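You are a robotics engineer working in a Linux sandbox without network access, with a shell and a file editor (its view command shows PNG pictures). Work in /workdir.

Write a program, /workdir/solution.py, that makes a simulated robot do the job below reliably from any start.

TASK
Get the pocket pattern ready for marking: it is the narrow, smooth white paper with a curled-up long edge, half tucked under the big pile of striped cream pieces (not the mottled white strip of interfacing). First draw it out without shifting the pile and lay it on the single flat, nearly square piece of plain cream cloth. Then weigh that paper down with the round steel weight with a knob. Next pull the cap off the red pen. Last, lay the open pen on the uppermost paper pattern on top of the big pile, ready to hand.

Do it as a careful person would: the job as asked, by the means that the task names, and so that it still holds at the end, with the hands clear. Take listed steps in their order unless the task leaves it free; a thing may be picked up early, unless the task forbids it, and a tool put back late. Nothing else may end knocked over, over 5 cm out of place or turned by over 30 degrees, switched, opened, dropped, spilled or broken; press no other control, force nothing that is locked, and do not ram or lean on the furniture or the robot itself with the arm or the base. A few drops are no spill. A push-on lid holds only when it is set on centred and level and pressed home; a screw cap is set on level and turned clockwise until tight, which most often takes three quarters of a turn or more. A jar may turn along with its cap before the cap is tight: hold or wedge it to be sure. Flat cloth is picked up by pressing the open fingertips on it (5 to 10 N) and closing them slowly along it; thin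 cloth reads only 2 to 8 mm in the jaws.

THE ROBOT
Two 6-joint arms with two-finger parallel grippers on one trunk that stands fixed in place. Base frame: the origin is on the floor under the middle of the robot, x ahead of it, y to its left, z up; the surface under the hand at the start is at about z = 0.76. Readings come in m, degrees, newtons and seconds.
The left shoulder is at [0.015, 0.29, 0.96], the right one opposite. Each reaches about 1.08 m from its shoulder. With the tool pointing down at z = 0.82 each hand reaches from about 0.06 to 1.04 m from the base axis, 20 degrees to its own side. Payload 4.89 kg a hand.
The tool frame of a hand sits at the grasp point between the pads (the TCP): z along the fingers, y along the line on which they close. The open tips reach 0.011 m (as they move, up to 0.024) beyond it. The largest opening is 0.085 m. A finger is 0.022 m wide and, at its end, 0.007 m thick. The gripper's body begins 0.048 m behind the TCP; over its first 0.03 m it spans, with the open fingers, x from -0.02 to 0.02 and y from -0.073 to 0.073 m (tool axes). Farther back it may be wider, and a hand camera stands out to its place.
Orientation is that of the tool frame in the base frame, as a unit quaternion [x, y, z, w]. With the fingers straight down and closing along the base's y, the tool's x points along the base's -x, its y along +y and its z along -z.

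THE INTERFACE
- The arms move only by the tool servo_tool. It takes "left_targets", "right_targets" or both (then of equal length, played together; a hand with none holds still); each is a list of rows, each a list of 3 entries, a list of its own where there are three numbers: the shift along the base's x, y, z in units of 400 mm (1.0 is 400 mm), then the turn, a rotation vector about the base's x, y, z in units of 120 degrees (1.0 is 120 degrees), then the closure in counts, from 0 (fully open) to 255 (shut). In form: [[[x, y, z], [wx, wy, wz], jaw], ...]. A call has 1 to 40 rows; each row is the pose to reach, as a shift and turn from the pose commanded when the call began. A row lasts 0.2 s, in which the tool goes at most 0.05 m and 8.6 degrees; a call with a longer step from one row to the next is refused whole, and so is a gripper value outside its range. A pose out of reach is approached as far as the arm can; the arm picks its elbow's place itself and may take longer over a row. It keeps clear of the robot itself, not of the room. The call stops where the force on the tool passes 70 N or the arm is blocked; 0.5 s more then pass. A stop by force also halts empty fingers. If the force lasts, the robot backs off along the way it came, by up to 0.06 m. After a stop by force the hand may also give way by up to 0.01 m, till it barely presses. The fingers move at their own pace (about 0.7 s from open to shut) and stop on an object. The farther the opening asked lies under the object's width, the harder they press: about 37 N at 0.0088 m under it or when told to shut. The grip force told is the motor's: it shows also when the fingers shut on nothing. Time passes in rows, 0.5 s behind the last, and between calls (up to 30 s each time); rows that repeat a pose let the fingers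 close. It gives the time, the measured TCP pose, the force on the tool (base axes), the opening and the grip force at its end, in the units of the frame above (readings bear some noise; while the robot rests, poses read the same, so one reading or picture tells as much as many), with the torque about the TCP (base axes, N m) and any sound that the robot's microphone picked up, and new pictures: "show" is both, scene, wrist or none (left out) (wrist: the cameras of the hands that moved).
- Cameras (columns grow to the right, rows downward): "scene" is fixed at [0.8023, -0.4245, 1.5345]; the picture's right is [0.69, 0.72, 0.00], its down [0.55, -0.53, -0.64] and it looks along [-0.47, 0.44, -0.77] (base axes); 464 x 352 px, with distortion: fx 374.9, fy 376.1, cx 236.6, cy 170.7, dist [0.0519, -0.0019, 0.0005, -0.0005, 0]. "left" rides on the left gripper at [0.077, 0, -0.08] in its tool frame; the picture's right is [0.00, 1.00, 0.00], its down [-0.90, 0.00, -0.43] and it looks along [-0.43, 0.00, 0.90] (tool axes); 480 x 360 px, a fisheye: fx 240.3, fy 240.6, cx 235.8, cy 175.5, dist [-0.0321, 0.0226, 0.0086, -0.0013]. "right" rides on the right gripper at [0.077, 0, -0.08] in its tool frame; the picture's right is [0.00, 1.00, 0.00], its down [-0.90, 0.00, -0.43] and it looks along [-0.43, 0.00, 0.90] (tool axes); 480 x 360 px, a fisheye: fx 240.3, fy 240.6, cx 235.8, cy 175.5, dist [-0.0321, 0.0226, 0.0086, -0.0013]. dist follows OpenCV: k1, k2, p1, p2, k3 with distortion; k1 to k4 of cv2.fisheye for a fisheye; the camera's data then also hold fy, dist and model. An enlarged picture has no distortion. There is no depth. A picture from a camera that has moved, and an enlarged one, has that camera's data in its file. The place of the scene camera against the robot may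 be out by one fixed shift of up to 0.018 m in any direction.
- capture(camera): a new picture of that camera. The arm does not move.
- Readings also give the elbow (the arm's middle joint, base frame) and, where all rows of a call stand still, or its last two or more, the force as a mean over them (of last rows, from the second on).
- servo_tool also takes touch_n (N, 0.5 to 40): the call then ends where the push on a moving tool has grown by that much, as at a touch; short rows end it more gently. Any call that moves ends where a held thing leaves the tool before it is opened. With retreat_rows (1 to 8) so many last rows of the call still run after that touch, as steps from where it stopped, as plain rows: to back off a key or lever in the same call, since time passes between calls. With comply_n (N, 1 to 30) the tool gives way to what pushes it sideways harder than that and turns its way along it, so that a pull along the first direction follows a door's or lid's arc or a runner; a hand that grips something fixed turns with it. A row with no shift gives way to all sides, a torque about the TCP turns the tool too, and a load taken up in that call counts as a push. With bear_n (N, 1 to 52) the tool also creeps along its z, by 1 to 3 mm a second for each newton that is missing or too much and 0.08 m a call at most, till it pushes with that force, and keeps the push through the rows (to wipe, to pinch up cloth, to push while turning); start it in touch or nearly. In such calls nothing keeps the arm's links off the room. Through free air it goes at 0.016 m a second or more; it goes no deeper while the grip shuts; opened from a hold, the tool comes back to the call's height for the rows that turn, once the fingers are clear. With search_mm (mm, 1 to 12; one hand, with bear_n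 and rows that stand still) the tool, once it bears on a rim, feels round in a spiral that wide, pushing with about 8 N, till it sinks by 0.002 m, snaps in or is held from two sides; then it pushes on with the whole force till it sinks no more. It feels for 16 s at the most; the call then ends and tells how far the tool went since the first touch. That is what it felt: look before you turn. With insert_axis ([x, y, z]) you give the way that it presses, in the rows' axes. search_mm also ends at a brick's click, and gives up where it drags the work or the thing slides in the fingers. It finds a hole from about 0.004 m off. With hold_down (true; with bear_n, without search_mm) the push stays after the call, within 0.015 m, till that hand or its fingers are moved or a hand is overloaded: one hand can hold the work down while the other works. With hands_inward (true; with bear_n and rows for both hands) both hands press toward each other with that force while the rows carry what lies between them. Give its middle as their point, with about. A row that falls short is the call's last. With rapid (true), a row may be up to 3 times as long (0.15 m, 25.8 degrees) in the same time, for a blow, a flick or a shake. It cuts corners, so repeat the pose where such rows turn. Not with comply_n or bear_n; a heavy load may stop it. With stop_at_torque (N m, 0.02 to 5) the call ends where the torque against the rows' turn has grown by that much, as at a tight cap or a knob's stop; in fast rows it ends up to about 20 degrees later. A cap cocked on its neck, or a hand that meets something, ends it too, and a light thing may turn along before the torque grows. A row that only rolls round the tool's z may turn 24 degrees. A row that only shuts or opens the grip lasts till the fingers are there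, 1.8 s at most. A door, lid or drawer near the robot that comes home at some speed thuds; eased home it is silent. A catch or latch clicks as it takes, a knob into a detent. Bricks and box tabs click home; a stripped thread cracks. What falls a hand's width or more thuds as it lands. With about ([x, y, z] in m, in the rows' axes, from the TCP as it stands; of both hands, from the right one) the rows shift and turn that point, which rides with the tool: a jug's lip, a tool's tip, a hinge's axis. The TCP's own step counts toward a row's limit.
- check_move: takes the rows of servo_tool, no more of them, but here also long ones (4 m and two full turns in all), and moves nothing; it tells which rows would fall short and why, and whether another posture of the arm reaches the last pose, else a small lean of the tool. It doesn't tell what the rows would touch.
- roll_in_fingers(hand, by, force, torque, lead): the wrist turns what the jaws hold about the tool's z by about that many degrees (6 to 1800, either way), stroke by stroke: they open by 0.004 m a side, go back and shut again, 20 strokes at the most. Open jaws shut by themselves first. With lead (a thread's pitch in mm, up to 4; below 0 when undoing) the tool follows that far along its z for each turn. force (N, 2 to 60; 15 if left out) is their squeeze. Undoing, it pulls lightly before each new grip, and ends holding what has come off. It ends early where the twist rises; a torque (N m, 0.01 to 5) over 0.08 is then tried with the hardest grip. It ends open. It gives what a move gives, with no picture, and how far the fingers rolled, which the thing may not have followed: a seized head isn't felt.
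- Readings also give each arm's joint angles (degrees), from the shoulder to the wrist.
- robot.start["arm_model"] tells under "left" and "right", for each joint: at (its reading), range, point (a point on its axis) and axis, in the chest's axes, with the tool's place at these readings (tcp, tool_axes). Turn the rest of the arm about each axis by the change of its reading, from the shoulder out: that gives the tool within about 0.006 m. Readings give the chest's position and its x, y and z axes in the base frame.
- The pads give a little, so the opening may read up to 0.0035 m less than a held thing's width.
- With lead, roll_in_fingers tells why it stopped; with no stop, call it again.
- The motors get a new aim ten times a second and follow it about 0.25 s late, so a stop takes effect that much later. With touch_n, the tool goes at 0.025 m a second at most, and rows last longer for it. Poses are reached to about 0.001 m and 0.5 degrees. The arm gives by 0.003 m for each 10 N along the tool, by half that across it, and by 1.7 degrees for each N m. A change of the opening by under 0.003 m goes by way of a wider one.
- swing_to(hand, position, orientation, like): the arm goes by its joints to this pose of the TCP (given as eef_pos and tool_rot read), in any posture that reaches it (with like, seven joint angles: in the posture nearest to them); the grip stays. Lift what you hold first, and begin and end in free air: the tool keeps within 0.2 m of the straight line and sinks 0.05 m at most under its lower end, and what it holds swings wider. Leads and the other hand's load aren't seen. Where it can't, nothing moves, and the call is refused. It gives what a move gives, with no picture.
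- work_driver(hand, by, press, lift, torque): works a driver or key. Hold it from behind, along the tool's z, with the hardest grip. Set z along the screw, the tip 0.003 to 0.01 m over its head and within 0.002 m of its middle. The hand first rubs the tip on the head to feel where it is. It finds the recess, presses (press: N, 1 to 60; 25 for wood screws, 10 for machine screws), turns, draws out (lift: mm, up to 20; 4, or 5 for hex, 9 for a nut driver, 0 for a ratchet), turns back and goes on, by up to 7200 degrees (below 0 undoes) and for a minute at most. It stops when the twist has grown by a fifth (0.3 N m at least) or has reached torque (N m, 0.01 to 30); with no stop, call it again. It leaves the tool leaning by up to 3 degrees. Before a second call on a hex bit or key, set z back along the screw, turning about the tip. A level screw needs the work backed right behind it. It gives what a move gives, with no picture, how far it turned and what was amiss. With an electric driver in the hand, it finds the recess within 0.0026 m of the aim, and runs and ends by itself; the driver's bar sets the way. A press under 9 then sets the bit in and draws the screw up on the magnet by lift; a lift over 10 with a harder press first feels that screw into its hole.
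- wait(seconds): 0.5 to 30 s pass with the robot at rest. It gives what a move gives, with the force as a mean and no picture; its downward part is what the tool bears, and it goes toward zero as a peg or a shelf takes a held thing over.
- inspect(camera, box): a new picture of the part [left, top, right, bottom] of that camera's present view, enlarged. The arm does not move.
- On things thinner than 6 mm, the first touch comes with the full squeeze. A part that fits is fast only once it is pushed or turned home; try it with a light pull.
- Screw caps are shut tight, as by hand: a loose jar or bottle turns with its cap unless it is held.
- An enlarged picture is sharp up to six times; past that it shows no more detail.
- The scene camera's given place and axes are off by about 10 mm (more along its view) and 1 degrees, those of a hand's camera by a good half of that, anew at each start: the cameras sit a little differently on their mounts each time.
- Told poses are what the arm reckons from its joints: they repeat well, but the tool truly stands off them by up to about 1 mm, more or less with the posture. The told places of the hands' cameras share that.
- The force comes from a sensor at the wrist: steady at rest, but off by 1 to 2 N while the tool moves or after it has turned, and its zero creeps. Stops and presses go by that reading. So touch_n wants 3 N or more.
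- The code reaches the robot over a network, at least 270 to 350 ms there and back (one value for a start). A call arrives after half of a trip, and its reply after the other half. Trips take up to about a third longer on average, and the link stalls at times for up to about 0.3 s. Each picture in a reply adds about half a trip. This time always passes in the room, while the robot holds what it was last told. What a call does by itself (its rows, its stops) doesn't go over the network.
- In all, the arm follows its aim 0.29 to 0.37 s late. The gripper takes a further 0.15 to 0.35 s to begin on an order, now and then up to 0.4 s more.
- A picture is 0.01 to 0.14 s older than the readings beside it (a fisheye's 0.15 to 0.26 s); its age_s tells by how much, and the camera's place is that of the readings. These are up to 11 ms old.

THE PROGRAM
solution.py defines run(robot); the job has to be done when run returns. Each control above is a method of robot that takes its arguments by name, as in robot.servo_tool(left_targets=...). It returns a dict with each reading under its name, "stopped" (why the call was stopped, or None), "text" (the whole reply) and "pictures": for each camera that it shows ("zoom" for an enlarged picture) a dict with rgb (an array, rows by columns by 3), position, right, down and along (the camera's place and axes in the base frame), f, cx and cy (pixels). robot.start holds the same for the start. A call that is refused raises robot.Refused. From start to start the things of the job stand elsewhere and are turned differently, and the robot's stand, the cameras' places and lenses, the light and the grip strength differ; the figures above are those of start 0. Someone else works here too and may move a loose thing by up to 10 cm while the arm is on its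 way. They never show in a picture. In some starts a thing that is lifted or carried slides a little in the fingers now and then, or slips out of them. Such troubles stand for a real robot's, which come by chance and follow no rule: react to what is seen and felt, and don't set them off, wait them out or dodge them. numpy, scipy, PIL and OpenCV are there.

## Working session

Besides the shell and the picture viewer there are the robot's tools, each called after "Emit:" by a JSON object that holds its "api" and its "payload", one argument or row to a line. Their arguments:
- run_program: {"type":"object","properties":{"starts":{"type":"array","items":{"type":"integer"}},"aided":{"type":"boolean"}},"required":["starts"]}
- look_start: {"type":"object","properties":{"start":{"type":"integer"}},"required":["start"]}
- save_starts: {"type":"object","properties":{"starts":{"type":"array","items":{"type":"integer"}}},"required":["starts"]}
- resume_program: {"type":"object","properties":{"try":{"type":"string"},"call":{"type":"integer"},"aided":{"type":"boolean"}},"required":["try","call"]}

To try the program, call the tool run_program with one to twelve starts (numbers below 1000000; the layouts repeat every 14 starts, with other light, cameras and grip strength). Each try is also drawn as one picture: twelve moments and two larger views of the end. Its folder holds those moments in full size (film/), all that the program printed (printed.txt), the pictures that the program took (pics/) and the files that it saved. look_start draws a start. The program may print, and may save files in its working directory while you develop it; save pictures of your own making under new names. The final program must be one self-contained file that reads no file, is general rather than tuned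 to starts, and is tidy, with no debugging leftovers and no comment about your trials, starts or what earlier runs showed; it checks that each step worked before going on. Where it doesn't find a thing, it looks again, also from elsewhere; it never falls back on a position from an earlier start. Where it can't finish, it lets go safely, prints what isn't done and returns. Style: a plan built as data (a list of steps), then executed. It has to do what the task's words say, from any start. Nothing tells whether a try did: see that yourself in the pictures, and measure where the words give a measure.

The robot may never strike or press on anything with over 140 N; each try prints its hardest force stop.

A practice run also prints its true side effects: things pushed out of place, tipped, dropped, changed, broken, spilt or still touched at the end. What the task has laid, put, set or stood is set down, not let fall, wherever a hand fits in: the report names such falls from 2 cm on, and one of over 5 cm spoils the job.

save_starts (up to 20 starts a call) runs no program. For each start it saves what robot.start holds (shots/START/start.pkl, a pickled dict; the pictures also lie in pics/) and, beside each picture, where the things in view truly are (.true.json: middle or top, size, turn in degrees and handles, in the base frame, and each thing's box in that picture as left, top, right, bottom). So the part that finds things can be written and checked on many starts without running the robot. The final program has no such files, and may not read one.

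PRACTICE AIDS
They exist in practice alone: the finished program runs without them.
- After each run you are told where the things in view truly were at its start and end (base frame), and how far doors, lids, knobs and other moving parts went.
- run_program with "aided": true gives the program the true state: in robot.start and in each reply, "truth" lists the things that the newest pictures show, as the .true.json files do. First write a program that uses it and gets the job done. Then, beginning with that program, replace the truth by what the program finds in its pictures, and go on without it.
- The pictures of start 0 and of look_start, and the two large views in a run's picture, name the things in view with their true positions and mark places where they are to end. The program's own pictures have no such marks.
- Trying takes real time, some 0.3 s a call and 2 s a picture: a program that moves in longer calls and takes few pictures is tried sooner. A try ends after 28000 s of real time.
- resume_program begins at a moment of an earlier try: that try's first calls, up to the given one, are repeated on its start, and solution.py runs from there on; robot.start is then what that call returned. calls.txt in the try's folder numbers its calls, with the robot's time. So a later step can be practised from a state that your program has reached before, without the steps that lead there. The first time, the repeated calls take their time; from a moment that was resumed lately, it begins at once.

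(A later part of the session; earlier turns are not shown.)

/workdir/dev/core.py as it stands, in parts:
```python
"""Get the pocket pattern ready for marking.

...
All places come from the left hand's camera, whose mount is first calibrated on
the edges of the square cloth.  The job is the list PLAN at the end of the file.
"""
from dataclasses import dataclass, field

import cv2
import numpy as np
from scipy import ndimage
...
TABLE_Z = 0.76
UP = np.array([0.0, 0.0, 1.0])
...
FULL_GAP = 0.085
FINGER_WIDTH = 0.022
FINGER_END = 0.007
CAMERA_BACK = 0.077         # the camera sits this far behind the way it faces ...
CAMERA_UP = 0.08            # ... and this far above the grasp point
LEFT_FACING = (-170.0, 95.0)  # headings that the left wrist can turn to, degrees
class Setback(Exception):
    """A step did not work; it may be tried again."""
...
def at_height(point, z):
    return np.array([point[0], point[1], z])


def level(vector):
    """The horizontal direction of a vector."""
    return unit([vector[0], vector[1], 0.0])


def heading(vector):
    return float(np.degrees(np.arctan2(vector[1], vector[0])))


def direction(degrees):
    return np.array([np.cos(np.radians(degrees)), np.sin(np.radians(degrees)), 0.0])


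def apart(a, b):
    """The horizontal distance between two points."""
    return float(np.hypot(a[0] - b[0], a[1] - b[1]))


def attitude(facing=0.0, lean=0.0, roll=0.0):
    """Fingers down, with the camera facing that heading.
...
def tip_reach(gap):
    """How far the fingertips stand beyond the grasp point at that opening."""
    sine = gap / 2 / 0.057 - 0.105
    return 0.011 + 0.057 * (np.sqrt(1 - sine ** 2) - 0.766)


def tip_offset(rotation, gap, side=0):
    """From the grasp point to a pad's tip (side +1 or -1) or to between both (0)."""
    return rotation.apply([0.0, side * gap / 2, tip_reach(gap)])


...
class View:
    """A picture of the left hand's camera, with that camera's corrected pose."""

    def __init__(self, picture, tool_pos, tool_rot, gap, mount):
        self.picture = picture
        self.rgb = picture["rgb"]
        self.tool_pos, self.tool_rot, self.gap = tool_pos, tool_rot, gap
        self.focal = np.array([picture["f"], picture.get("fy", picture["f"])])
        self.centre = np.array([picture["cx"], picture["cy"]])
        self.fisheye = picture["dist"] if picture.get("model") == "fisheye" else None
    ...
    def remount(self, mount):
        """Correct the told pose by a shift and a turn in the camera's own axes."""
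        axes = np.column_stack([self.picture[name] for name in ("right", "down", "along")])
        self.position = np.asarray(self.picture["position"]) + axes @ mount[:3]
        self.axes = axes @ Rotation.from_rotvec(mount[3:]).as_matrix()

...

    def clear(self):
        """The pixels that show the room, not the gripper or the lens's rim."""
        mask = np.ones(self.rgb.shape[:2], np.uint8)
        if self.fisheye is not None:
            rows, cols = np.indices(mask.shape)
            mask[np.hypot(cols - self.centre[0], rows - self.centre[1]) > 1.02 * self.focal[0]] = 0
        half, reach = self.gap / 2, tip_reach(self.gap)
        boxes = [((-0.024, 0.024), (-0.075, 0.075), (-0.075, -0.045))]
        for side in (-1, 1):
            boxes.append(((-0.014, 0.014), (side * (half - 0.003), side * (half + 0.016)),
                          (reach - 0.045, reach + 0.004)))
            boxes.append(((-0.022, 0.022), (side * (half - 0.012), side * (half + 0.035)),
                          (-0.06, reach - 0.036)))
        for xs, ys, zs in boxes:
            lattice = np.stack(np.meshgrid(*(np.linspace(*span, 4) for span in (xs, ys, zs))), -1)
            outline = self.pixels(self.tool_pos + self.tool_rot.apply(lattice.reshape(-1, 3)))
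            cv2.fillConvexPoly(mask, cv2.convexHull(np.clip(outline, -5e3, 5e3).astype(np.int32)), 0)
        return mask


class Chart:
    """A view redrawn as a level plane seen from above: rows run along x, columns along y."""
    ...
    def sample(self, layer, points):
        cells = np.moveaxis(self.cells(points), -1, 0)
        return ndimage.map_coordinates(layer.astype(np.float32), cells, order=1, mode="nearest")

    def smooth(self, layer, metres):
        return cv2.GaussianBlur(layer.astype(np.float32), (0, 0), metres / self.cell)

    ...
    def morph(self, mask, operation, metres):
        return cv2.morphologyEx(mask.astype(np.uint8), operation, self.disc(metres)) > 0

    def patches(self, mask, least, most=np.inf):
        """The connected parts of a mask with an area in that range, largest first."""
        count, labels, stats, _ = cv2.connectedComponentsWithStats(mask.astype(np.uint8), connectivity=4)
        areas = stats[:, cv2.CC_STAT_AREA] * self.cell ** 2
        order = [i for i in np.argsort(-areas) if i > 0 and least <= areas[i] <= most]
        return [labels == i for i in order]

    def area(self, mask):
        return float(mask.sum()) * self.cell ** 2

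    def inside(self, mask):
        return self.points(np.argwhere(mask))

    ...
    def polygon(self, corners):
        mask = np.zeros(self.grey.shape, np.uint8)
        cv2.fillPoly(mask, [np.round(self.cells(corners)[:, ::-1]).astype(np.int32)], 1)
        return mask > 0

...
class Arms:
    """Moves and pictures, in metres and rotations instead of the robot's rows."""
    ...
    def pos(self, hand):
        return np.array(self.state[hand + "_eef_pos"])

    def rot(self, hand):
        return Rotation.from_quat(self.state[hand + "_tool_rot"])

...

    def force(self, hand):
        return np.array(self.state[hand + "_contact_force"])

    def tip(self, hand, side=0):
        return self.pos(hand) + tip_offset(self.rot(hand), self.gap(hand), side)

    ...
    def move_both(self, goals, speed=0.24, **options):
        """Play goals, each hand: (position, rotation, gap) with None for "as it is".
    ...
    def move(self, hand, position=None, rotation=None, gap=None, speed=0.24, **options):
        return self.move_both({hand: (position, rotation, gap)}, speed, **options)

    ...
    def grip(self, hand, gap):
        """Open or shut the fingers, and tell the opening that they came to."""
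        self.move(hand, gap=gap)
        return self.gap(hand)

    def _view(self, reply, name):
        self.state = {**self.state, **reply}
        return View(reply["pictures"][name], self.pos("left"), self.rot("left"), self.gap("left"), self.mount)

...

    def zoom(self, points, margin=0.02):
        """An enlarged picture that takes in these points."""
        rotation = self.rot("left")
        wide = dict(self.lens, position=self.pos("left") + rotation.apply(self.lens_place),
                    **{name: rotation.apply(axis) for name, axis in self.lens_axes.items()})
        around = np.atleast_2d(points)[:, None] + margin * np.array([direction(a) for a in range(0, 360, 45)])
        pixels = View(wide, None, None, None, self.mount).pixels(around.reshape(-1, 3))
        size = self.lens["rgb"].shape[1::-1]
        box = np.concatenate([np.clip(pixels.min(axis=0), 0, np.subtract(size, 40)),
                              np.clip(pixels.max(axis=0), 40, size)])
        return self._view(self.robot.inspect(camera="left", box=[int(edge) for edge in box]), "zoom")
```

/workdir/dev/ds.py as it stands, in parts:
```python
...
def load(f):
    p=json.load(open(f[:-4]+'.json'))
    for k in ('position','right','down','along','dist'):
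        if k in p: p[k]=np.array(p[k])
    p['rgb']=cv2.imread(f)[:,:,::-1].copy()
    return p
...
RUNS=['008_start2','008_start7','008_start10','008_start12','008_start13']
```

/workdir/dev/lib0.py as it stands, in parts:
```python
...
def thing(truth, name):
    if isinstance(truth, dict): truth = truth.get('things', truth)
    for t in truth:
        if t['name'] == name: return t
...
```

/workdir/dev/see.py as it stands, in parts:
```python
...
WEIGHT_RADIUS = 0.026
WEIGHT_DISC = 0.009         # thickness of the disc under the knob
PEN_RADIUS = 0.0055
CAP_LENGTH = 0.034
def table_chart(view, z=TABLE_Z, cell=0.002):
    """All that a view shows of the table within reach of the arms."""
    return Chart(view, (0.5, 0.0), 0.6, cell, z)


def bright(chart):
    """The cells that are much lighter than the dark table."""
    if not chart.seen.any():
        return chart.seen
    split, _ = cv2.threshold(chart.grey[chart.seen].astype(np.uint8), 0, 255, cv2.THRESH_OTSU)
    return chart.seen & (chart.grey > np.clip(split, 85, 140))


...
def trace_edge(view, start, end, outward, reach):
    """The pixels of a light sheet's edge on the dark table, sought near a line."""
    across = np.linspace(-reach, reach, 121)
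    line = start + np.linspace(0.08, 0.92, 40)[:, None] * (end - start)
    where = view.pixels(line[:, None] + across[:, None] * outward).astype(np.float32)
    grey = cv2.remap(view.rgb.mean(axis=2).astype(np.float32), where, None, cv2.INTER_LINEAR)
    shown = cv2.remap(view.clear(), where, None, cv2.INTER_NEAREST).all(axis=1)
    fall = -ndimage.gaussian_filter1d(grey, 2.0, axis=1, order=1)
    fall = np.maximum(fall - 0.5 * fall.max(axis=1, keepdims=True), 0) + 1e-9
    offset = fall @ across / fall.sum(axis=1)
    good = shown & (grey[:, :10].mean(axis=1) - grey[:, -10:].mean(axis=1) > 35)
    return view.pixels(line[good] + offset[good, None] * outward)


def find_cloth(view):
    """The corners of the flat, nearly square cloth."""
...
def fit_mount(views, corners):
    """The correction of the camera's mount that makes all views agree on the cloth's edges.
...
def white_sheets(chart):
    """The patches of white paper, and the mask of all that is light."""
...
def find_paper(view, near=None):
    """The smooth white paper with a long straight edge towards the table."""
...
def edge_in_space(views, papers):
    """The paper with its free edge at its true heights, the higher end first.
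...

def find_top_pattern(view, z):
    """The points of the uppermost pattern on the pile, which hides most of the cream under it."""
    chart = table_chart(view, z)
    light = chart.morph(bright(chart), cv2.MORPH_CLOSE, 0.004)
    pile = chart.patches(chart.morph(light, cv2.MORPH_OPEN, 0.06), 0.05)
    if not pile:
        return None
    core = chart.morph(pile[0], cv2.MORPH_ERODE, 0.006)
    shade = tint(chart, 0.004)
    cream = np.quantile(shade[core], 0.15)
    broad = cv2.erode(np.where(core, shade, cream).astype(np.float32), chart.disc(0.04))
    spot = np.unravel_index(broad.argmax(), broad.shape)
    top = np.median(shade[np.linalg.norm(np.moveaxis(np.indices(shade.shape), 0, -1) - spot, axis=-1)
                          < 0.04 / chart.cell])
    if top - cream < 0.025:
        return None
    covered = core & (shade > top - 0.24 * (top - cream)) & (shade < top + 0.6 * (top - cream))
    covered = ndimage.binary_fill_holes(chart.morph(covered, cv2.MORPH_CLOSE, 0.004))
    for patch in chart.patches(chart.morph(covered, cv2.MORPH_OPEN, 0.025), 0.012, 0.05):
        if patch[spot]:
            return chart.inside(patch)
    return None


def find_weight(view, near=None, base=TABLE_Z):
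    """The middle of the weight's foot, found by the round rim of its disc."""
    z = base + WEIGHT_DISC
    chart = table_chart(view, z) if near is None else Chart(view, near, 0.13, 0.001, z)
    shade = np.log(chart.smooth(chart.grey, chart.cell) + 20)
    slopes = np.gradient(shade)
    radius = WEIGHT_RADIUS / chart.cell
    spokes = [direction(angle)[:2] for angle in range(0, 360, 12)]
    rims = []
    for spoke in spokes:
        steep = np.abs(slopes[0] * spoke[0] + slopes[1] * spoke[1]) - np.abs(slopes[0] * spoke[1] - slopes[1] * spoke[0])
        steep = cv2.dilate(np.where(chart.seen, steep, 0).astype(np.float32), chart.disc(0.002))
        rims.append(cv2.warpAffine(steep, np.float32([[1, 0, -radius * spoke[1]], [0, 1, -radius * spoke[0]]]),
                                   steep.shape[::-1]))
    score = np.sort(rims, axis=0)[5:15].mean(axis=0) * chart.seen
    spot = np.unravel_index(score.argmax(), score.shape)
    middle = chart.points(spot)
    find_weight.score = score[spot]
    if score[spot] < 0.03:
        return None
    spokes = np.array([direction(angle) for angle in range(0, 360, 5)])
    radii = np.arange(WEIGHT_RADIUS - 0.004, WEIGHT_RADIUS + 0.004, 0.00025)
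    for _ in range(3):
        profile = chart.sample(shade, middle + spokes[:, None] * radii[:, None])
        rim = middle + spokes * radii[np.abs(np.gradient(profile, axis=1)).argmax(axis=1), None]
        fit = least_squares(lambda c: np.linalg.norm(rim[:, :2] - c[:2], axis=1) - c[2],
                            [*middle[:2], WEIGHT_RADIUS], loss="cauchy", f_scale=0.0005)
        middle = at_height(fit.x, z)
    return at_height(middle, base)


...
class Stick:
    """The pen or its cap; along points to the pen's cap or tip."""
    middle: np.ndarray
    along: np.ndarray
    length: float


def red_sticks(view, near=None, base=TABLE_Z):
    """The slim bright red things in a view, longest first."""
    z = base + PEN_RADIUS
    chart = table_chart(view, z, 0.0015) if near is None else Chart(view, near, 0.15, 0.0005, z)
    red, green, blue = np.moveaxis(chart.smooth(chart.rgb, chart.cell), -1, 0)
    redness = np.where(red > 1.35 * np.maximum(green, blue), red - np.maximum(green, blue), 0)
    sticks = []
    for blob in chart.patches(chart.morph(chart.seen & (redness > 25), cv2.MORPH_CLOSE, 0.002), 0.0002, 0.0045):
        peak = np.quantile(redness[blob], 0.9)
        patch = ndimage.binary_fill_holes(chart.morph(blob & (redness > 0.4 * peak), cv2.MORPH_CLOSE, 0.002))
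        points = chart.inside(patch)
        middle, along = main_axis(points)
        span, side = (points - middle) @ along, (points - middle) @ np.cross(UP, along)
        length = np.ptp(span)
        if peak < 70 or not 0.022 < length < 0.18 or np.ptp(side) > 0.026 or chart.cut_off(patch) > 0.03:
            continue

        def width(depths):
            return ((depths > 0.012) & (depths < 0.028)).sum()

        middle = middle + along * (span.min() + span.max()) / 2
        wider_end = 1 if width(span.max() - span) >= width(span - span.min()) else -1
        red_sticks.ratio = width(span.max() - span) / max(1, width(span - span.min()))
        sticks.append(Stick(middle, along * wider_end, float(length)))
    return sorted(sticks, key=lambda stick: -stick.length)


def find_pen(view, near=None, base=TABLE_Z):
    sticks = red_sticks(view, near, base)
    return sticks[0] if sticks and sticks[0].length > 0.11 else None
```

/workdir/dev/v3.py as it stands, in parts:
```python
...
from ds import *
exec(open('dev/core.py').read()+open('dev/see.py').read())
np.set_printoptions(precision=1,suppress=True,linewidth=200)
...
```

```bash
cd /workdir
python3 - <<'E'
s=open('dev/core.py').read()
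s=s.replace('from dataclasses import dataclass, field\n','from dataclasses import dataclass\nfrom functools import cached_property\nfrom typing import Callable, Optional\n')
s=s.replace('    def clear(self):','    @cached_property\n    def clear(self):').replace('view.clear()','view.clear')
s=s.replace("\"\"\"A picture of the left hand's camera, with that camera's corrected pose.\"\"\"","\"\"\"A picture of a hand's camera, with that camera's corrected pose.\"\"\"")
a=s.index('    def _view(self, reply, name):'); b=s.index('    def zoom(self')
s=s[:a]+'''    def _view(self, reply, name, hand):
        self.state = {**self.state, **reply}
        mount = self.mount if hand == "left" else np.zeros(6)
        return View(reply["pictures"][name], self.pos(hand), self.rot(hand), self.gap(hand), mount)

    def look(self, hand="left"):
        return self._view(self.robot.capture(camera=hand), hand, hand)

'''+s[b:]
s=s.replace('box=[int(edge) for edge in box]), "zoom")','box=[int(edge) for edge in box]), "zoom", "left")')
s=s.replace('"""An enlarged picture that takes in these points."""','"""An enlarged picture of the left hand\'s camera that takes in these points."""')
s=s.replace('''    def force(self, hand):
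        return np.array(self.state[hand + "_contact_force"])

''','''    def facing(self, hand):
        return heading(self.rot(hand).apply([-1.0, 0.0, 0.0]))

''')
open('dev/core.py','w').write(s)

s=open('dev/see.py').read()
s=s.replace('view.clear()','view.clear')
s=s.replace("        red_sticks.ratio = width(span.max() - span) / max(1, width(span - span.min()))\n","")
s=s.replace("    find_weight.score = score[spot]\n    if score[spot] < 0.03:\n","    if score[spot] < contrast:\n")
s=s.replace("def find_weight(view, near=None, base=TABLE_Z):","def find_weight(view, near=None, contrast=0.18):").replace("    z = base + WEIGHT_DISC\n","    z = TABLE_Z + WEIGHT_DISC\n").replace("    return at_height(middle, base)\n","    return at_height(middle, TABLE_Z) if abs(fit.x[2] - WEIGHT_RADIUS) < 0.003 else None\n")
s=s.replace('''def find_top_pattern(view, z):
    """The points of the uppermost pattern on the pile, which hides most of the cream under it."""
    chart = table_chart(view, z)
    light = chart.morph(bright(chart), cv2.MORPH_CLOSE, 0.004)
    pile = chart.patches(chart.morph(light, cv2.MORPH_OPEN, 0.06), 0.05)
    if not pile:
        return None
    core = chart.morph(pile[0], cv2.MORPH_ERODE, 0.006)
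''','''def broad_patches(chart):
    """The light patches that are broad enough to be the big pile, largest first."""
    light = chart.morph(bright(chart), cv2.MORPH_CLOSE, 0.004)
    return chart.patches(chart.morph(light, cv2.MORPH_OPEN, 0.08), 0.04)


def find_pile(view, cloth):
    """The outline of the big pile: the largest broad light patch other than the cloth."""
    chart = table_chart(view, cell=0.004)
    for patch in broad_patches(chart):
        if chart.sample(patch, cloth.mean(axis=0)[None])[0] < 0.5:
            return chart.outline(patch)
    return None


def find_laid_paper(view, cloth):
    """The outline of the paper on the cloth and the best spot on it for the weight."""
    chart = Chart(view, cloth.mean(axis=0), 0.22, 0.001)
    ground = chart.polygon(cloth)
    for patch in white_sheets(chart)[0]:
        if 0.008 < chart.area(patch) < 0.016 and chart.area(patch & ground) > 0.93 * chart.area(patch):
            points = chart.inside(patch)
            room = ndimage.distance_transform_edt(patch)[patch] * chart.cell
            off_centre = np.linalg.norm(points - points.mean(axis=0), axis=1)
            return chart.outline(patch), points[np.argmax(room - 0.2 * off_centre)]
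    return None


def depth_inside(outline, point):
    """How far a point lies inside an outline; below zero outside it."""
    return cv2.pointPolygonTest(outline[:, :2].astype(np.float32), (float(point[0]), float(point[1])), True)


def matching_height(views, middle):
    """The height of the surface round a point: that at which two views of it agree best."""
    heights = np.arange(TABLE_Z, TABLE_Z + 0.07, 0.001)
    scores = []
    for z in heights:
        charts = [Chart(view, middle, 0.1, 0.0015, z) for view in views]
        both = charts[0].morph(charts[0].seen & charts[1].seen, cv2.MORPH_ERODE, 0.012)
        if charts[0].area(both) < 0.008:
            return None
        first, second = (np.tanh((chart.smooth(chart.grey, 0.0012) - chart.smooth(chart.grey, 0.005))[both] / 4)
                         for chart in charts)
        scores.append(np.corrcoef(first, second)[0, 1])
    return float(heights[np.argmax(scores)]) if max(scores) > 0.25 else None


def find_top_pattern(view, z):
    """The outline and middle of the uppermost pattern, the whitest broad sheet on the pile."""
    chart = table_chart(view, z)
    pile = broad_patches(chart)
    if not pile:
        return None
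    core = chart.morph(pile[0], cv2.MORPH_ERODE, 0.006)
''')
s=s.replace("        if patch[spot]:\n            return chart.inside(patch)\n","        if patch[spot]:\n            return chart.outline(patch), chart.inside(patch).mean(axis=0)\n")
s=s.replace('''def red_sticks(view''','''def redness(rgb):
    red, other = rgb[..., 0], rgb[..., 1:].max(axis=-1)
    return np.where(red > 1.35 * other, red - other, 0)


def red_sticks(view''')
s=s.replace('''    red, green, blue = np.moveaxis(chart.smooth(chart.rgb, chart.cell), -1, 0)
    redness = np.where(red > 1.35 * np.maximum(green, blue), red - np.maximum(green, blue), 0)
''','''    red = redness(chart.smooth(chart.rgb, chart.cell))
''').replace('(redness > 25)','(red > 25)').replace('redness[blob]','red[blob]').replace('(redness > 0.4','(red > 0.4')
s=s.replace('''    """The pen or its cap; along points to the pen's cap or tip."""''','''    """The pen or its cap; along points to its wider end."""''')
s+='''

def pen_overhang(view, held_at, along):
    """How far the held pen sticks out behind the fingers, on the camera's side."""
    chart = Chart(view, held_at, 0.13, 0.0005, held_at[2])
    red = chart.morph(redness(chart.smooth(chart.rgb, 0.001)) > 35, cv2.MORPH_CLOSE, 0.003)
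    behind = np.arange(FINGER_WIDTH / 2 + 0.004, 0.125, 0.0005)
    shows = chart.sample(red, held_at - behind[:, None] * along) > 0.5
    return float(behind[np.argmin(shows)]) if shows[0] and not shows.all() else None
'''
open('dev/see.py','w').write(s)
E
cat > dev/job.py <<'E'


# ---------------------------------------------------------------- getting about

TRAVEL_Z = TABLE_Z + 0.1    # a grasp point this high keeps the fingers over everything
RIGHT_REST = np.array([0.45, -0.58, 1.03])
LEFT_REST = np.array([0.45, 0.25, 1.03])
# Spots over which the left hand looks for things: those near the robot, and those further out.
NEAR_LOOKOUTS = [(0.38, 0.1), (0.36, -0.15), (0.38, 0.35), (0.56, 0.15), (0.56, -0.12)]
FAR_LOOKOUTS = [(0.56, -0.1), (0.5, -0.25), (0.6, 0.12), (0.38, 0.1), (0.38, 0.35)]
LOOKOUT_Z = TABLE_Z + 0.32
TOUCH_N = 3.0


@dataclass
class Bench:
    """The arms, and what has been seen of the things."""
    arms: Arms
    cloth: Optional[np.ndarray] = None          # corners
    paper: Optional[Paper] = None               # as last seen off the cloth
    weight_spot: Optional[np.ndarray] = None    # on the laid paper
    weight: Optional[np.ndarray] = None
    pen: Optional[Stick] = None
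    pen_base: float = TABLE_Z                   # the height of what the pen lies on
    cap: Optional[np.ndarray] = None            # where the cap was left, once it is off
    pattern: Optional[np.ndarray] = None        # outline of the uppermost pattern
    pattern_middle: Optional[np.ndarray] = None
    held: Optional[str] = None                  # what the left hand holds


def need(thing, complaint):
    if thing is None or thing is False:
        raise Setback(complaint)
    return thing


def reachable_facing(degrees):
    """That heading if the left wrist can turn to it, else the opposite one."""
    degrees = (degrees + 180) % 360 - 180
    if LEFT_FACING[0] <= degrees <= LEFT_FACING[1]:
        return degrees
    return degrees - np.copysign(180, degrees)


def reach(arms, hand, position, rotation=None, gap=None, speed=0.24):
    """Move through free air, and make sure that the hand got there."""
    stopped = arms.move(hand, position, rotation, gap, speed)
    if stopped or np.linalg.norm(arms.pos(hand) - position) > 0.005:
        raise Setback(f"the {hand} hand did not get to its place ({stopped or 'out of reach'})")


def rise(arms, hand, z=TRAVEL_Z):
    if arms.pos(hand)[2] < z - 0.005:
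        arms.move(hand, at_height(arms.pos(hand), z), speed=0.15)


def travel(arms, position, rotation, gap=None):
    """Take the empty left hand over the things on the table, as near to a pose as it gets."""
    if apart(arms.pos("left"), position) > 0.03:
        rise(arms, "left")
    now, then = arms.facing("left"), heading(rotation.apply([-1.0, 0.0, 0.0]))
    if abs(now - then) > 150:
        arms.move("left", rotation=attitude((now + then) / 2))
    stopped = arms.move("left", position, rotation, gap)
    if stopped and "force" in stopped:
        raise Setback(f"the left hand met something on its way ({stopped})")


def hover(arms, target, height, back, facing=0.0, roll=0.0, gap=FULL_GAP):
    """Hold the left camera that high over a point and that far short of it."""
    grasp_point = target + UP * (height - CAMERA_UP) + direction(facing) * (CAMERA_BACK - back)
    travel(arms, grasp_point, attitude(facing, roll=roll), gap)


def search(arms, lookouts, finder, name):
    """Look from one spot after another till the finder sees its thing."""
    for spot in lookouts:
        travel(arms, at_height(spot, LOOKOUT_Z), attitude(), FULL_GAP)
        found = finder(arms.look())
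        if found is not None:
            return found
    raise Setback(f"{name} is nowhere to be seen")


def feel_down(arms, hand, depth, speed=0.015):
    """Lower a hand till it or its load touches something, and tell whether it did."""
    stopped = arms.shift(hand, -UP * depth, speed, touch_n=TOUCH_N)
    return bool(stopped) and "force" in stopped


def ease_onto(arms, hand, position):
    """Bring open fingers down round a thing, without pressing on anything."""
    arms.move(hand, position, speed=0.025, touch_n=TOUCH_N + 1)
    need(bool(np.linalg.norm(arms.pos(hand) - position) < 0.002), f"something is in the {hand} fingers' way")


def holds(arms, hand, widths):
    return bool(widths[0] <= arms.gap(hand) <= widths[1])


def carry(bench, position, widths, rotation=None, speed=0.12):
    """Move what the left hand holds, and make sure that it is still held."""
    arms = bench.arms
    stopped = arms.move("left", position, rotation, speed=speed)
    if not holds(arms, "left", widths):
        name, bench.held = bench.held, None
        raise Setback(f"{name} slipped out of the fingers")
    if np.linalg.norm(arms.pos("left") - position) > 0.005:
        raise Setback(f"{bench.held} did not get to its place ({stopped or 'out of reach'})")


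def let_go(bench):
    """Set down whatever is held, open both hands and lift them clear."""
    arms = bench.arms
    if arms.jaw["right"] == 0:
        arms.grip("right", PEN_GAP)
    if arms.pos("right")[2] < TRAVEL_Z + 0.05:
        rest_right(arms)
    if bench.held:
        feel_down(arms, "left", max(0.005, arms.tip("left")[2] - TABLE_Z + 0.003), 0.025)
        if bench.held == "the paper":
            arms.shift("left", UP * PAPER_RELEASE_HEIGHT)
            release_paper(bench)
        bench.held = None
    if arms.jaw["left"] == 0:
        arms.grip("left", arms.gap("left") + 0.014)
    rise(arms, "left")


def rest_right(arms):
    rise(arms, "right")
    arms.move("right", RIGHT_REST, attitude())


# ---------------------------------------------------------------- looking the table over

def calibrate(bench):
    """Find the cloth, and use its edges to correct the mount of the left hand's camera."""
    arms = bench.arms
    arms.move_both({"left": (at_height(NEAR_LOOKOUTS[0], LOOKOUT_Z), attitude(), FULL_GAP),
                    "right": (RIGHT_REST, attitude(), PEN_GAP)})
    overview = arms.look()
    corners = find_cloth(overview)
    if corners is None:
        corners = search(arms, NEAR_LOOKOUTS[1:], find_cloth, "the square cloth")
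    views = [arms.zoom(corners)]
    for facing in (45.0, -60.0):
        hover(arms, corners.mean(axis=0), 0.3, 0.03, facing)
        views.append(arms.zoom(corners))
    mount, disagreement = fit_mount(views, corners)
    need(disagreement < 0.001, "the views of the cloth do not agree")
    arms.mount = mount
    for view in views + [overview]:
        view.remount(mount)
    bench.cloth = need(find_cloth(views[0]), "the square cloth is not in plain view")
    bench.weight, bench.pen = find_weight(overview), find_pen(overview)


def view_cloth(bench):
    """A fresh picture of the cloth from above; its corners are noted anew."""
    arms = bench.arms
    for _ in range(2):
        hover(arms, bench.cloth.mean(axis=0), 0.28, 0.04)
        view = arms.zoom(bench.cloth, 0.025)
        corners = find_cloth(view)
        if corners is not None:
            bench.cloth = corners
            return view
        bench.cloth = search(arms, NEAR_LOOKOUTS, find_cloth, "the square cloth")
    raise Setback("the square cloth is not in plain view")


def study_pile(bench):
    """Find the uppermost pattern on the pile and its height, and the paper beside it."""
    arms = bench.arms

    def pattern_in(overview):
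        pile = find_pile(overview, bench.cloth)
        if pile is None:
            return None
        view = arms.zoom(pile, 0.06)
        found = find_top_pattern(view, TABLE_Z + 0.02)
        bench.paper = find_paper(view)
        return None if found is None else (view, *found)

    first, outline, middle = search(arms, FAR_LOOKOUTS, pattern_in, "the pattern on the pile")
    hover(arms, middle + [0.0, 0.06, 0.0], 0.24, 0.04)
    second = arms.zoom(outline, 0.06)
    z = need(matching_height([first, second], middle), "the pile's height is not clear")
    bench.pattern, bench.pattern_middle = need(find_top_pattern(second, z), "the pile's top is not clear")


# ---------------------------------------------------------------- the paper

SCOOP_ROLL = 50.0           # the hand leans this far, so that the paper is hardly bent
SCOOP_GAP = 0.016
SCOOP_FROM_CORNER = 0.018
SCOOP_RUN_UP = 0.008
SCOOP_DEPTH = 0.013
PAPER_WIDTH = 0.07
PAPER_RELEASE_HEIGHT = 0.008
PAPER_GRIP = (0.0, 0.005)


def measure_paper(bench):
    """The paper with its curled edge in space, from a look from above and one from the side."""
    arms = bench.arms

    def paper_in(overview):
        pile = find_pile(overview, bench.cloth)
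        return find_paper(overview) or (None if pile is None else find_paper(arms.zoom(pile, 0.06)))

    rough = bench.paper or search(arms, FAR_LOOKOUTS, paper_in, "the pocket pattern")
    bench.paper = None
    middle = at_height((rough.start + rough.end) / 2, TABLE_Z)
    facing = (heading(rough.end - rough.start) + 90) % 180 - 90
    side = np.sign(np.cross(direction(facing), rough.outward)[2])
    views = []
    for aside, height, roll in ((0.0, 0.2, 0.0), (0.13, 0.18, 40.0)):
        hover(arms, middle + rough.outward * aside, height, 0.05, facing, side * roll, 0.06)
        views.append(arms.zoom(rough.outline[::10], 0.035))
    papers = [need(find_paper(view, middle), "the pocket pattern is not in plain view") for view in views]
    return need(edge_in_space(views, papers), "the paper's curled edge is not clear")


def release_paper(bench):
    """Open the leaning hand a little and draw its lower finger out from under the paper."""
    arms = bench.arms
    arms.grip("left", 0.012)
    bench.held = None
    arms.shift("left", -level(arms.rot("left").apply(UP)) * 0.027, 0.03)


def lay_paper(bench):
    """Slide a finger under the paper's curled edge, draw it out and lay it on the cloth."""
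    arms = bench.arms
    paper = measure_paper(bench)
    along, outward = level(paper.end - paper.start), paper.outward
    facing = reachable_facing(heading(along))
    side = np.sign(np.cross(direction(facing), outward)[2])
    rotation = attitude(facing, roll=side * SCOOP_ROLL)
    on_table = TABLE_Z + FINGER_END * np.sin(np.radians(SCOOP_ROLL))
    pinch = at_height(paper.start + along * SCOOP_FROM_CORNER, on_table)

    start = pinch + outward * SCOOP_RUN_UP - tip_offset(rotation, SCOOP_GAP, side)
    travel(arms, start + UP * 0.04, rotation, SCOOP_GAP)
    reach(arms, "left", start + UP * 0.006, rotation, speed=0.1)
    need(feel_down(arms, "left", 0.01, 0.006), "the finger did not meet the table")
    need(bool(arms.pos("left")[2] < start[2] + 0.003), "something lies beside the paper's edge")
    contact = arms.tip("left", side)[2]
    arms.shift("left", -outward * (SCOOP_RUN_UP + SCOOP_DEPTH / 2), 0.015)
    arms.shift("left", -outward * SCOOP_DEPTH / 2 + UP * 0.001, 0.015)
    arms.grip("left", 0.0)
    bench.held = "the paper"

    carry(bench, arms.pos("left") + outward * 0.045 + UP * 0.004, PAPER_GRIP, speed=0.035)
    carry(bench, arms.pos("left") + outward * 0.01 + UP * 0.055, PAPER_GRIP)
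    span = (paper.outline - pinch) @ along
    target = (bench.cloth.mean(axis=0) - along * (span.min() + span.max()) / 2
              + outward * (PAPER_WIDTH / 2 - SCOOP_DEPTH))
    laid = at_height(target, contact + PAPER_RELEASE_HEIGHT) - tip_offset(rotation, 0.0)
    carry(bench, at_height(laid - outward * 0.02, arms.pos("left")[2]), PAPER_GRIP, speed=0.16)
    carry(bench, laid, PAPER_GRIP, speed=0.06)
    release_paper(bench)


def paper_is_laid(bench):
    found = find_laid_paper(view_cloth(bench), bench.cloth)
    if found is not None:
        bench.weight_spot = found[1]
    return found is not None


# ---------------------------------------------------------------- the weight

KNOB_GAP = 0.044
KNOB_GRIP = (0.01, 0.021)
KNOB_TIP_HEIGHT = 0.013     # the fingertips stay just over the disc
WEIGHT_LIFT = 0.022


def sight_weight(bench):
    """Hold the open fingers just over the knob, and tell where the weight stands now."""
    arms = bench.arms
    weight = bench.weight
    for _ in range(5):
        if weight is None:
            weight = search(arms, NEAR_LOOKOUTS, weight_in(bench), "the weight")
        travel(arms, at_height(weight, TABLE_Z + 0.072), attitude(), KNOB_GAP)
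        expected, weight = weight, weight_in(bench, weight)(arms.look())
        if weight is not None and apart(weight, expected) < 0.006:
            return weight
    raise Setback("the weight is not in plain view")


def weight_in(bench, near=None):
    """A finder for the weight, which stands out less on the cloth than on the table."""
    def finder(view):
        weight = find_weight(view, near)
        if weight is None:
            weight = find_weight(view, near if near is not None else bench.cloth.mean(axis=0), FAINT)
            if weight is not None and depth_inside(bench.cloth, weight) < -WEIGHT_RADIUS:
                return None
        return weight
    return finder


def weigh_down(bench):
    """Take the weight by its knob and set it on the paper."""
    arms = bench.arms
    weight = bench.weight = sight_weight(bench)
    grasp = at_height(weight, TABLE_Z + KNOB_TIP_HEIGHT + tip_reach(0.016))
    reach(arms, "left", at_height(weight, TABLE_Z + 0.057), speed=0.1)
    ease_onto(arms, "left", grasp)
    arms.grip("left", 0.0)
    need(holds(arms, "left", KNOB_GRIP), "the fingers missed the knob")
    bench.held, bench.weight = "the weight", None
    carry(bench, grasp + UP * WEIGHT_LIFT, KNOB_GRIP, speed=0.06)
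    carry(bench, at_height(bench.weight_spot, grasp[2] + WEIGHT_LIFT), KNOB_GRIP)
    need(feel_down(arms, "left", WEIGHT_LIFT + 0.004), "the weight did not come to rest")
    arms.grip("left", KNOB_GAP)
    bench.held, bench.weight = None, bench.weight_spot


def paper_is_weighted(bench):
    view = view_cloth(bench)
    paper = find_laid_paper(view, bench.cloth)
    bench.weight = weight_in(bench, bench.weight_spot)(view)
    if paper is None or bench.weight is None:
        return False
    bench.weight_spot = paper[1]
    return depth_inside(paper[0], bench.weight) > 0.6 * WEIGHT_RADIUS


# ---------------------------------------------------------------- the pen

PEN_LEAN = 15.0             # the two hands lean apart by this much each
PEN_GAP = 0.034
BARREL_GRIP = (0.006, 0.015)
CAP_GRIP = (0.009, 0.018)
HOLD_FROM_REAR = 0.047
OPEN_PEN_LENGTH = 0.135
CAP_PULL = 0.055


def pen_grasp(point, base, facing):
    """The pose in which leaning fingers hold the pen at that point, just clear of what it lies on."""
    rotation = attitude(facing, PEN_LEAN)
    tip_z = base + 0.0013 + FINGER_WIDTH / 2 * np.sin(np.radians(PEN_LEAN))
    return at_height(point, tip_z) - tip_offset(rotation, 2 * PEN_RADIUS), rotation


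def pen_axis_point(arms):
    """The point of the held pen's axis between the left fingers."""
    return arms.tip("left") + UP * 0.0015


def sight_pen(bench):
    """Look at the pen from close above till it lies still where it was expected."""
    arms = bench.arms
    pen = bench.pen
    for _ in range(5):
        if pen is None:
            pen = search(arms, NEAR_LOOKOUTS, find_pen, "the red pen")
        facing = (heading(pen.along) + 170) % 180 - 170
        hover(arms, at_height(pen.middle, bench.pen_base), 0.17, 0.025, facing, gap=0.06)
        expected, pen = pen, find_pen(arms.look(), pen.middle, bench.pen_base)
        if pen is not None and apart(pen.middle, expected.middle) < 0.02:
            closer = find_pen(arms.zoom(pen.middle + np.outer([-0.5, 0.5], pen.along) * pen.length),
                              pen.middle, bench.pen_base)
            return closer or pen
    raise Setback("the red pen is not in plain view")


def take_pen(bench, pen):
    """Grip the barrel with the left hand; returns how far the pen's far end is ahead of the fingers."""
    arms = bench.arms
    facing = reachable_facing(heading(pen.along))
    along = direction(facing)
    grasp, rotation = pen_grasp(pen.middle - along * (pen.length / 2 - HOLD_FROM_REAR), bench.pen_base, facing)
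    travel(arms, grasp + UP * 0.04, rotation, PEN_GAP)
    reach(arms, "left", grasp + UP * 0.018, rotation, speed=0.1)
    overhang = pen_overhang(arms.look(), at_height(arms.tip("left"), pen.middle[2]), along)
    need(overhang is not None and abs(overhang - HOLD_FROM_REAR) < 0.01, "the pen is no longer under the fingers")
    ease_onto(arms, "left", grasp)
    arms.grip("left", 0.0)
    need(holds(arms, "left", BARREL_GRIP), "the fingers missed the pen")
    bench.held = "the pen"


def held_overhang(bench):
    arms = bench.arms
    return need(pen_overhang(arms.look(), pen_axis_point(arms), direction(arms.facing("left"))),
                "the pen does not sit well in the fingers")


def set_pen_down(bench, depth):
    arms = bench.arms
    need(feel_down(arms, "left", depth, 0.012), "the pen did not come to rest")
    arms.shift("left", UP * 0.0015)
    arms.grip("left", 0.022)
    bench.held = None
    rise(arms, "left")


def uncap(bench):
    """Hold the cap on the table with the right hand and draw the pen out of it with the left."""
    arms = bench.arms
    pen = bench.pen = sight_pen(bench)
    take_pen(bench, pen)
    overhang = held_overhang(bench)
    facing = arms.facing("left")
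    along = direction(facing)
    cap = pen_axis_point(arms) + along * (pen.length - overhang - CAP_LENGTH / 2)
    grasp, rotation = pen_grasp(cap, bench.pen_base, facing + 180)
    reach(arms, "right", grasp + along * 0.04 + UP * 0.09, rotation, PEN_GAP)
    reach(arms, "right", grasp + UP * 0.018, rotation, speed=0.12)
    ease_onto(arms, "right", grasp)
    arms.grip("right", 0.0)
    need(holds(arms, "right", CAP_GRIP), "the fingers missed the cap")
    carry(bench, arms.pos("left") - along * CAP_PULL + UP * 0.003, BARREL_GRIP, speed=0.025)
    need(holds(arms, "right", CAP_GRIP), "the cap slipped out of the fingers")
    arms.grip("right", PEN_GAP)
    bench.cap = cap


def cap_is_off(bench):
    """The right hand backs away, and its camera must see the cap lying by itself."""
    arms = bench.arms
    rise(arms, "right", TRAVEL_Z + 0.01)
    sticks = red_sticks(arms.look("right"), bench.cap)
    rest_right(arms)
    return any(stick.length < 1.6 * CAP_LENGTH and apart(stick.middle, bench.cap) < 0.04 for stick in sticks)


def lay_pen(bench):
    """Lay the open pen across the middle of the uppermost pattern."""
    arms = bench.arms
    if not bench.held:
        take_pen(bench, sight_pen(bench))
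    bench.pen = None
    above = bench.pattern_middle[2] + 0.018
    carry(bench, arms.pos("left") + UP * max(0.015, above - arms.tip("left")[2]), BARREL_GRIP, speed=0.08)
    to_middle = direction(arms.facing("left")) * (OPEN_PEN_LENGTH / 2 - held_overhang(bench))
    shift = at_height(bench.pattern_middle - to_middle - pen_axis_point(arms), 0.0)
    carry(bench, arms.pos("left") + shift, BARREL_GRIP)
    set_pen_down(bench, arms.tip("left")[2] - bench.pattern_middle[2] + 0.005)
    bench.pen_base = bench.pattern_middle[2]


def pen_is_laid(bench):
    arms = bench.arms
    hover(arms, bench.pattern_middle, 0.2, 0.04, arms.facing("left"), gap=0.06)
    bench.pen = find_pen(arms.look(), bench.pattern_middle, bench.pen_base)
    return bench.pen is not None and depth_inside(bench.pattern, bench.pen.middle) > 0.035


def withdraw(bench):
    travel(bench.arms, LEFT_REST, attitude())


# ---------------------------------------------------------------- the plan

@dataclass
class Step:
    name: str
    act: Callable
    check: Optional[Callable] = None
    tries: int = 3


PLAN = [
    Step("find the square cloth and calibrate the camera on it", calibrate),
    Step("find the pile and its uppermost pattern", study_pile),
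    Step("draw out the pocket pattern and lay it on the cloth", lay_paper, paper_is_laid, tries=5),
    Step("weigh the paper down", weigh_down, paper_is_weighted, tries=6),
    Step("pull the cap off the pen", uncap, cap_is_off, tries=5),
    Step("lay the open pen on the uppermost pattern", lay_pen, pen_is_laid, tries=6),
    Step("take the hands clear", withdraw),
]


def carry_out(step, bench):
    """Try a step till its check holds, and tell whether it came to that."""
    for _ in range(step.tries):
        try:
            step.act(bench)
            need(step.check is None or bool(step.check(bench)), "it did not come out as meant")
            return True
        except (Setback, bench.arms.robot.Refused) as setback:
            print(f"{step.name}: {setback}")
            let_go(bench)
    return False


def run(robot):
    bench = Bench(Arms(robot))
    for number, step in enumerate(PLAN):
        if not carry_out(step, bench):
            print("Not done: " + "; ".join(left.name for left in PLAN[number:]))
            return
    print("All steps are done.")
E
sed -i 's/^PEN_RADIUS = 0.0055/FAINT = 0.04                # the least contrast of its rim on cloth or paper\nPEN_RADIUS = 0.0055/' dev/see.py
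cat > dev/trace.py <<'E'

# ---- dev only
import pickle as _pk, sys as _sys, traceback as _tb
_LOG = open('log.txt', 'w'); _VIEWS = {}
_mb = Arms.move_both
def _caller():
    f = _sys._getframe(2); names = []
    while f and len(names) < 6:
        n = f.f_code.co_name
        if n in ('carry_out', 'run'): break
        if n not in ('move', 'shift'): names.append(n)
        f = f.f_back
    return '<'.join(names)
def _mb2(self, goals, speed=0.24, **o):
    r = _mb(self, goals, speed, **o); s = self.state
    for h in goals:
        print(f"[{s['clock']:.1f}] {_caller()} {h} p={s[h+'_eef_pos']} F={s[h+'_contact_force']} gap={s[h+'_finger_gap']} gf={s[h+'_grip_force']} {(r or '')[:110]} {[l for l in s['text'].splitlines() if 'sound' in l or 'hear' in l] or ''}", file=_LOG, flush=True)
    return r
Arms.move_both = _mb2
_vw = Arms._view
def _vw2(self, reply, name, hand):
    v = _vw(self, reply, name, hand); tag = f'{len(_VIEWS):02d}_' + _caller().replace('<', '-')
    _VIEWS[tag] = dict(picture=v.picture, pos=v.tool_pos, quat=v.tool_rot.as_quat(), gap=v.gap, T=None)
    print(f"[{self.state['clock']:.1f}] view {tag}", file=_LOG, flush=True)
    return v
Arms._view = _vw2
def _wrap(n):
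    f = globals()[n]
    def g(*a, **k):
        r = f(*a, **k)
        def sh(x):
            if isinstance(x, np.ndarray): return np.round(x, 4).tolist() if x.size <= 12 else f'<{len(x)}>'
            if isinstance(x, (tuple, list)): return [sh(i) for i in x]
            if isinstance(x, (Paper, Stick)): return {k: sh(v) for k, v in vars(x).items()}
            return round(x, 4) if isinstance(x, float) else x if not isinstance(x, View) else 'view'
        print(f'    {n} -> {sh(r)}', file=_LOG, flush=True)
        return r
    globals()[n] = g
for _n in 'fit_mount find_cloth find_paper edge_in_space find_laid_paper matching_height find_top_pattern find_weight red_sticks pen_overhang'.split(): _wrap(_n)
_run = run
def run(robot):
    global _B
    _Bench = Bench
    def mk(a):
        global _B
        _B = _Bench(a); return _B
    globals()['Bench'] = mk
    try: _run(robot)
    finally:
        _pk.dump(_VIEWS, open('views.pkl', 'wb')); np.save('mount.npy', _B.arms.mount)
E
cat > build.sh <<'E'
#!/bin/bash
cd /workdir; cat dev/core.py dev/see.py dev/job.py > solution.py
[ "$1" = dev ] && cat dev/trace.py >> solution.py
python3 -c "import ast;ast.parse(open('solution.py').read())"; wc -l solution.py
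E
chmod +x build.sh; ./build.sh dev
cat > dev/v4.py <<'E'
import sys,time; sys.path.insert(0,'dev')
from ds import *
exec(open('dev/core.py').read()+open('dev/see.py').read())
np.set_printoptions(precision=3,suppress=True,linewidth=200)
for r in RUNS:
    V,TT=views(r,View,Rotation); T=TT['pen']
    cl=find_cloth(V['near']); m,res=fit_mount([V['clothA'],V['clothB'],V['clothC']],cl)
    for v in V.values(): v.remount(m)
    t0=time.time(); o,mid=find_top_pattern(V['pileA'],.78); p=find_pile(V['far'],cl)
    print(r,matching_height([V['pileA'],V['pileB']],mid),p.min(0),p.max(0),time.time()-t0)
for n,tcp,gap in (('048_left',[0.4159,0.2102,0.8778],.045),('034_zoom',[0.4195,0.22,0.8806],.05)):
    v=View(load(f'runs/006_start0/pics/{n}.png'),np.array(tcp),attitude(),gap,np.zeros(6))
    cl=np.array([[0.52,0.07,0.76],[0.514,0.349,0.76],[0.275,0.345,0.76],[0.28,0.065,0.76]])
    f=find_laid_paper(v,cl); print(n,None if f is None else f[1],[(c,find_weight(v,cl.mean(0),c)) for c in (.02,.04,.06,.1)])
E
python3 dev/v4.py
```

```text
1189 solution.py
008_start2 0.782 [ 0.356 -0.56   0.76 ] [ 0.728 -0.136  0.76 ] 1.223550796508789
008_start7 0.782 [ 0.32 -0.6   0.76] [ 0.688 -0.136  0.76 ] 0.9372537136077881
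008_start10 0.782 [ 0.412 -0.552  0.76 ] [ 0.764 -0.132  0.76 ] 0.9079256057739258
008_start12 0.782 [ 0.316 -0.504  0.76 ] [ 0.696 -0.08   0.76 ] 1.057511806488037
008_start13 0.783 [ 0.408 -0.432  0.76 ] [ 0.792 -0.028  0.76 ] 0.9614851474761963
048_left [0.374 0.201 0.76 ] [(0.02, array([0.399, 0.203, 0.76 ])), (0.04, array([0.399, 0.203, 0.76 ])), (0.06, None), (0.1, None)]
034_zoom [0.391 0.203 0.76 ] [(0.02, None), (0.04, None), (0.06, None), (0.1, None)]
```

Emit:
{"api": "run_program", "payload": {
  "starts": [7]
}}

```text
start 7: the program ran to its end; ended at 133 s after 87 calls; force stops 0; side effects: none; picture: runs/009_start7/film.png
truly, at the start (base frame, m): pocket pattern middle [0.549, -0.153, 0.761], its own corners [[0.603, -0.184, 0.76], [0.656, -0.125, 0.762], [0.486, -0.121, 0.768], [0.463, -0.194, 0.76]], 100% lying open; pressing cloth middle [0.347, 0.207, 0.76], its own corners [[0.47, 0.07, 0.76], [0.464, 0.349, 0.76], [0.225, 0.345, 0.761], [0.23, 0.065, 0.761]], 100% lying open; pattern weight middle [0.212, 0.022, 0.775], turned -162.0 degrees; red fabric pen middle [0.357, -0.117, 0.766], turned -180.0 degrees; sleeve head pattern middle [0.545, -0.266, 0.783], its own corners [[0.614, -0.345, 0.783], [0.651, -0.182, 0.783], [0.488, -0.189, 0.783], [0.424, -0.348, 0.783]], 100% lying open; sleeve vent pattern middle [0.521, -0.318, 0.783], its own corners [[0.614, -0.376, 0.783], [0.623, -0.254, 0.783], [0.439, -0.258, 0.783], [0.414, -0.386, 0.783]], 100% lying open; folded top sleeve middle [0.522, -0.331, 0.782], its own corners [[0.651, -0.173, 0.777], [0.662, -0.178, 0.78], [0.435, -0.163, 0.781], [0.429, -0.163, 0.778]], 54% lying open; folded side panel middle [0.513, -0.349, 0.777], its own corners [[0.661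, -0.179, 0.772], [0.671, -0.184, 0.775], [0.427, -0.169, 0.775], [0.421, -0.169, 0.773]], 54% lying open; collar pattern middle [0.616, -0.323, 0.777], its own corners [[0.662, -0.356, 0.777], [0.685, -0.308, 0.777], [0.565, -0.275, 0.777], [0.552, -0.352, 0.777]], 100% lying open; folded front panel middle [0.5, -0.364, 0.772], its own corners [[0.674, -0.179, 0.767], [0.684, -0.184, 0.769], [0.422, -0.169, 0.77], [0.416, -0.168, 0.767]], 53% lying open; pin box lid middle [0.683, 0.074, 0.79], turned to -0.0 degrees (shut 0.0, open 175.0); folded back panel middle [0.498, -0.361, 0.763], its own corners [[0.686, -0.182, 0.761], [0.696, -0.186, 0.764], [0.416, -0.172, 0.764], [0.41, -0.171, 0.761]], 55% lying open; pin box middle [0.683, 0.074, 0.773], turned -173.0 degrees; cuff pattern middle [0.607, -0.435, 0.76], its own corners [[0.689, -0.483, 0.76], [0.67, -0.388, 0.76], [0.532, -0.389, 0.76], [0.538, -0.478, 0.76]], 100% lying open; interfacing strip middle [0.593, -0.03, 0.761], its own corners [[0.709, -0.081, 0.764], [0.69, 0.008, 0.76], [0.498, 0.022, 0.762], [0.466, -0.063, 0.761]], 100% lying open; pen cap middle [0.355, -0.175, 0.766], turned 180.0 degrees
truly, at the end (base frame, m): pocket pattern middle [0.339, 0.198, 0.762], its own corners [[0.39, 0.163, 0.761], [0.448, 0.217, 0.763], [0.279, 0.236, 0.769], [0.25, 0.165, 0.761]], 100% lying open; pressing cloth middle [0.347, 0.207, 0.76], its own corners [[0.47, 0.07, 0.76], [0.464, 0.349, 0.76], [0.225, 0.345, 0.761], [0.23, 0.065, 0.761]], 100% lying open; pattern weight middle [0.212, 0.022, 0.775], turned -162.0 degrees; red fabric pen middle [0.357, -0.117, 0.766], turned -180.0 degrees; sleeve head pattern middle [0.545, -0.266, 0.783], its own corners [[0.614, -0.345, 0.783], [0.651, -0.182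, 0.783], [0.488, -0.189, 0.783], [0.424, -0.348, 0.783]], 100% lying open; folded pocket bag middle [0.58, -0.617, 0.803], its own corners [[0.48, -0.689, 0.798], [0.482, -0.678, 0.8], [0.684, -0.676, 0.81], [0.683, -0.687, 0.808]], 54% lying open; folded suiting middle [0.585, -0.618, 0.789], its own corners [[0.396, -0.524, 0.776], [0.392, -0.527, 0.786], [0.415, -0.721, 0.791], [0.425, -0.72, 0.783]], 52% lying open; folded lining middle [0.583, -0.642, 0.77], its own corners [[0.387, -0.541, 0.765], [0.397, -0.544, 0.773], [0.393, -0.741, 0.774], [0.383, -0.741, 0.765]], 54% lying open; cuff pattern middle [0.607, -0.435, 0.76], its own corners [[0.689, -0.483, 0.76], [0.67, -0.388, 0.76], [0.532, -0.389, 0.76], [0.538, -0.478, 0.76]], 100% lying open; thread end middle [0.664, -0.508, 0.76]; folded front panel middle [0.5, -0.364, 0.772], its own corners [[0.674, -0.179, 0.767], [0.684, -0.184, 0.769], [0.422, -0.169, 0.77], [0.416, -0.168, 0.767]], 53% lying open; folded back panel middle [0.498, -0.361, 0.763], its own corners [[0.686, -0.182, 0.761], [0.696, -0.186, 0.764], [0.416, -0.172, 0.764], [0.41, -0.171, 0.761]], 55% lying open; folded side panel middle [0.513, -0.349, 0.777], its own corners [[0.661, -0.179, 0.772], [0.671, -0.184, 0.775], [0.427, -0.169, 0.775], [0.421, -0.169, 0.773]], 54% lying open; sleeve vent pattern middle [0.521, -0.318, 0.783], its own corners [[0.614, -0.376, 0.783], [0.623, -0.254, 0.783], [0.439, -0.258, 0.783], [0.414, -0.386, 0.783]], 100% lying open; folded top sleeve middle [0.522, -0.331, 0.782], its own corners [[0.651, -0.173, 0.777], [0.662, -0.178, 0.78], [0.435, -0.163, 0.781], [0.429, -0.163, 0.778]], 54% lying open; collar pattern middle [0.616, -0.323, 0.777], its own corners [[0.662, -0.356, 0.777], [0.685, -0.308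, 0.777], [0.565, -0.275, 0.777], [0.552, -0.352, 0.777]], 100% lying open
truly, parts that move: pin box lid turns from 0 (shut) to 175 (open) degrees: -0 at the start, -0 to -0 on the way, -0 at the end
draw out the pocket pattern and lay it on the cloth: the paper did not get to its place (out of reach)
draw out the pocket pattern and lay it on the cloth: the pocket pattern is nowhere to be seen
draw out the pocket pattern and lay it on the cloth: the pocket pattern is nowhere to be seen
draw out the pocket pattern and lay it on the cloth: the pocket pattern is nowhere to be seen
draw out the pocket pattern and lay it on the cloth: the pocket pattern is nowhere to be seen
Not done: draw out the pocket pattern and lay it on the cloth; weigh the paper down; pull the cap off the pen; lay the open pen on the uppermost pattern; take the hands clear
```

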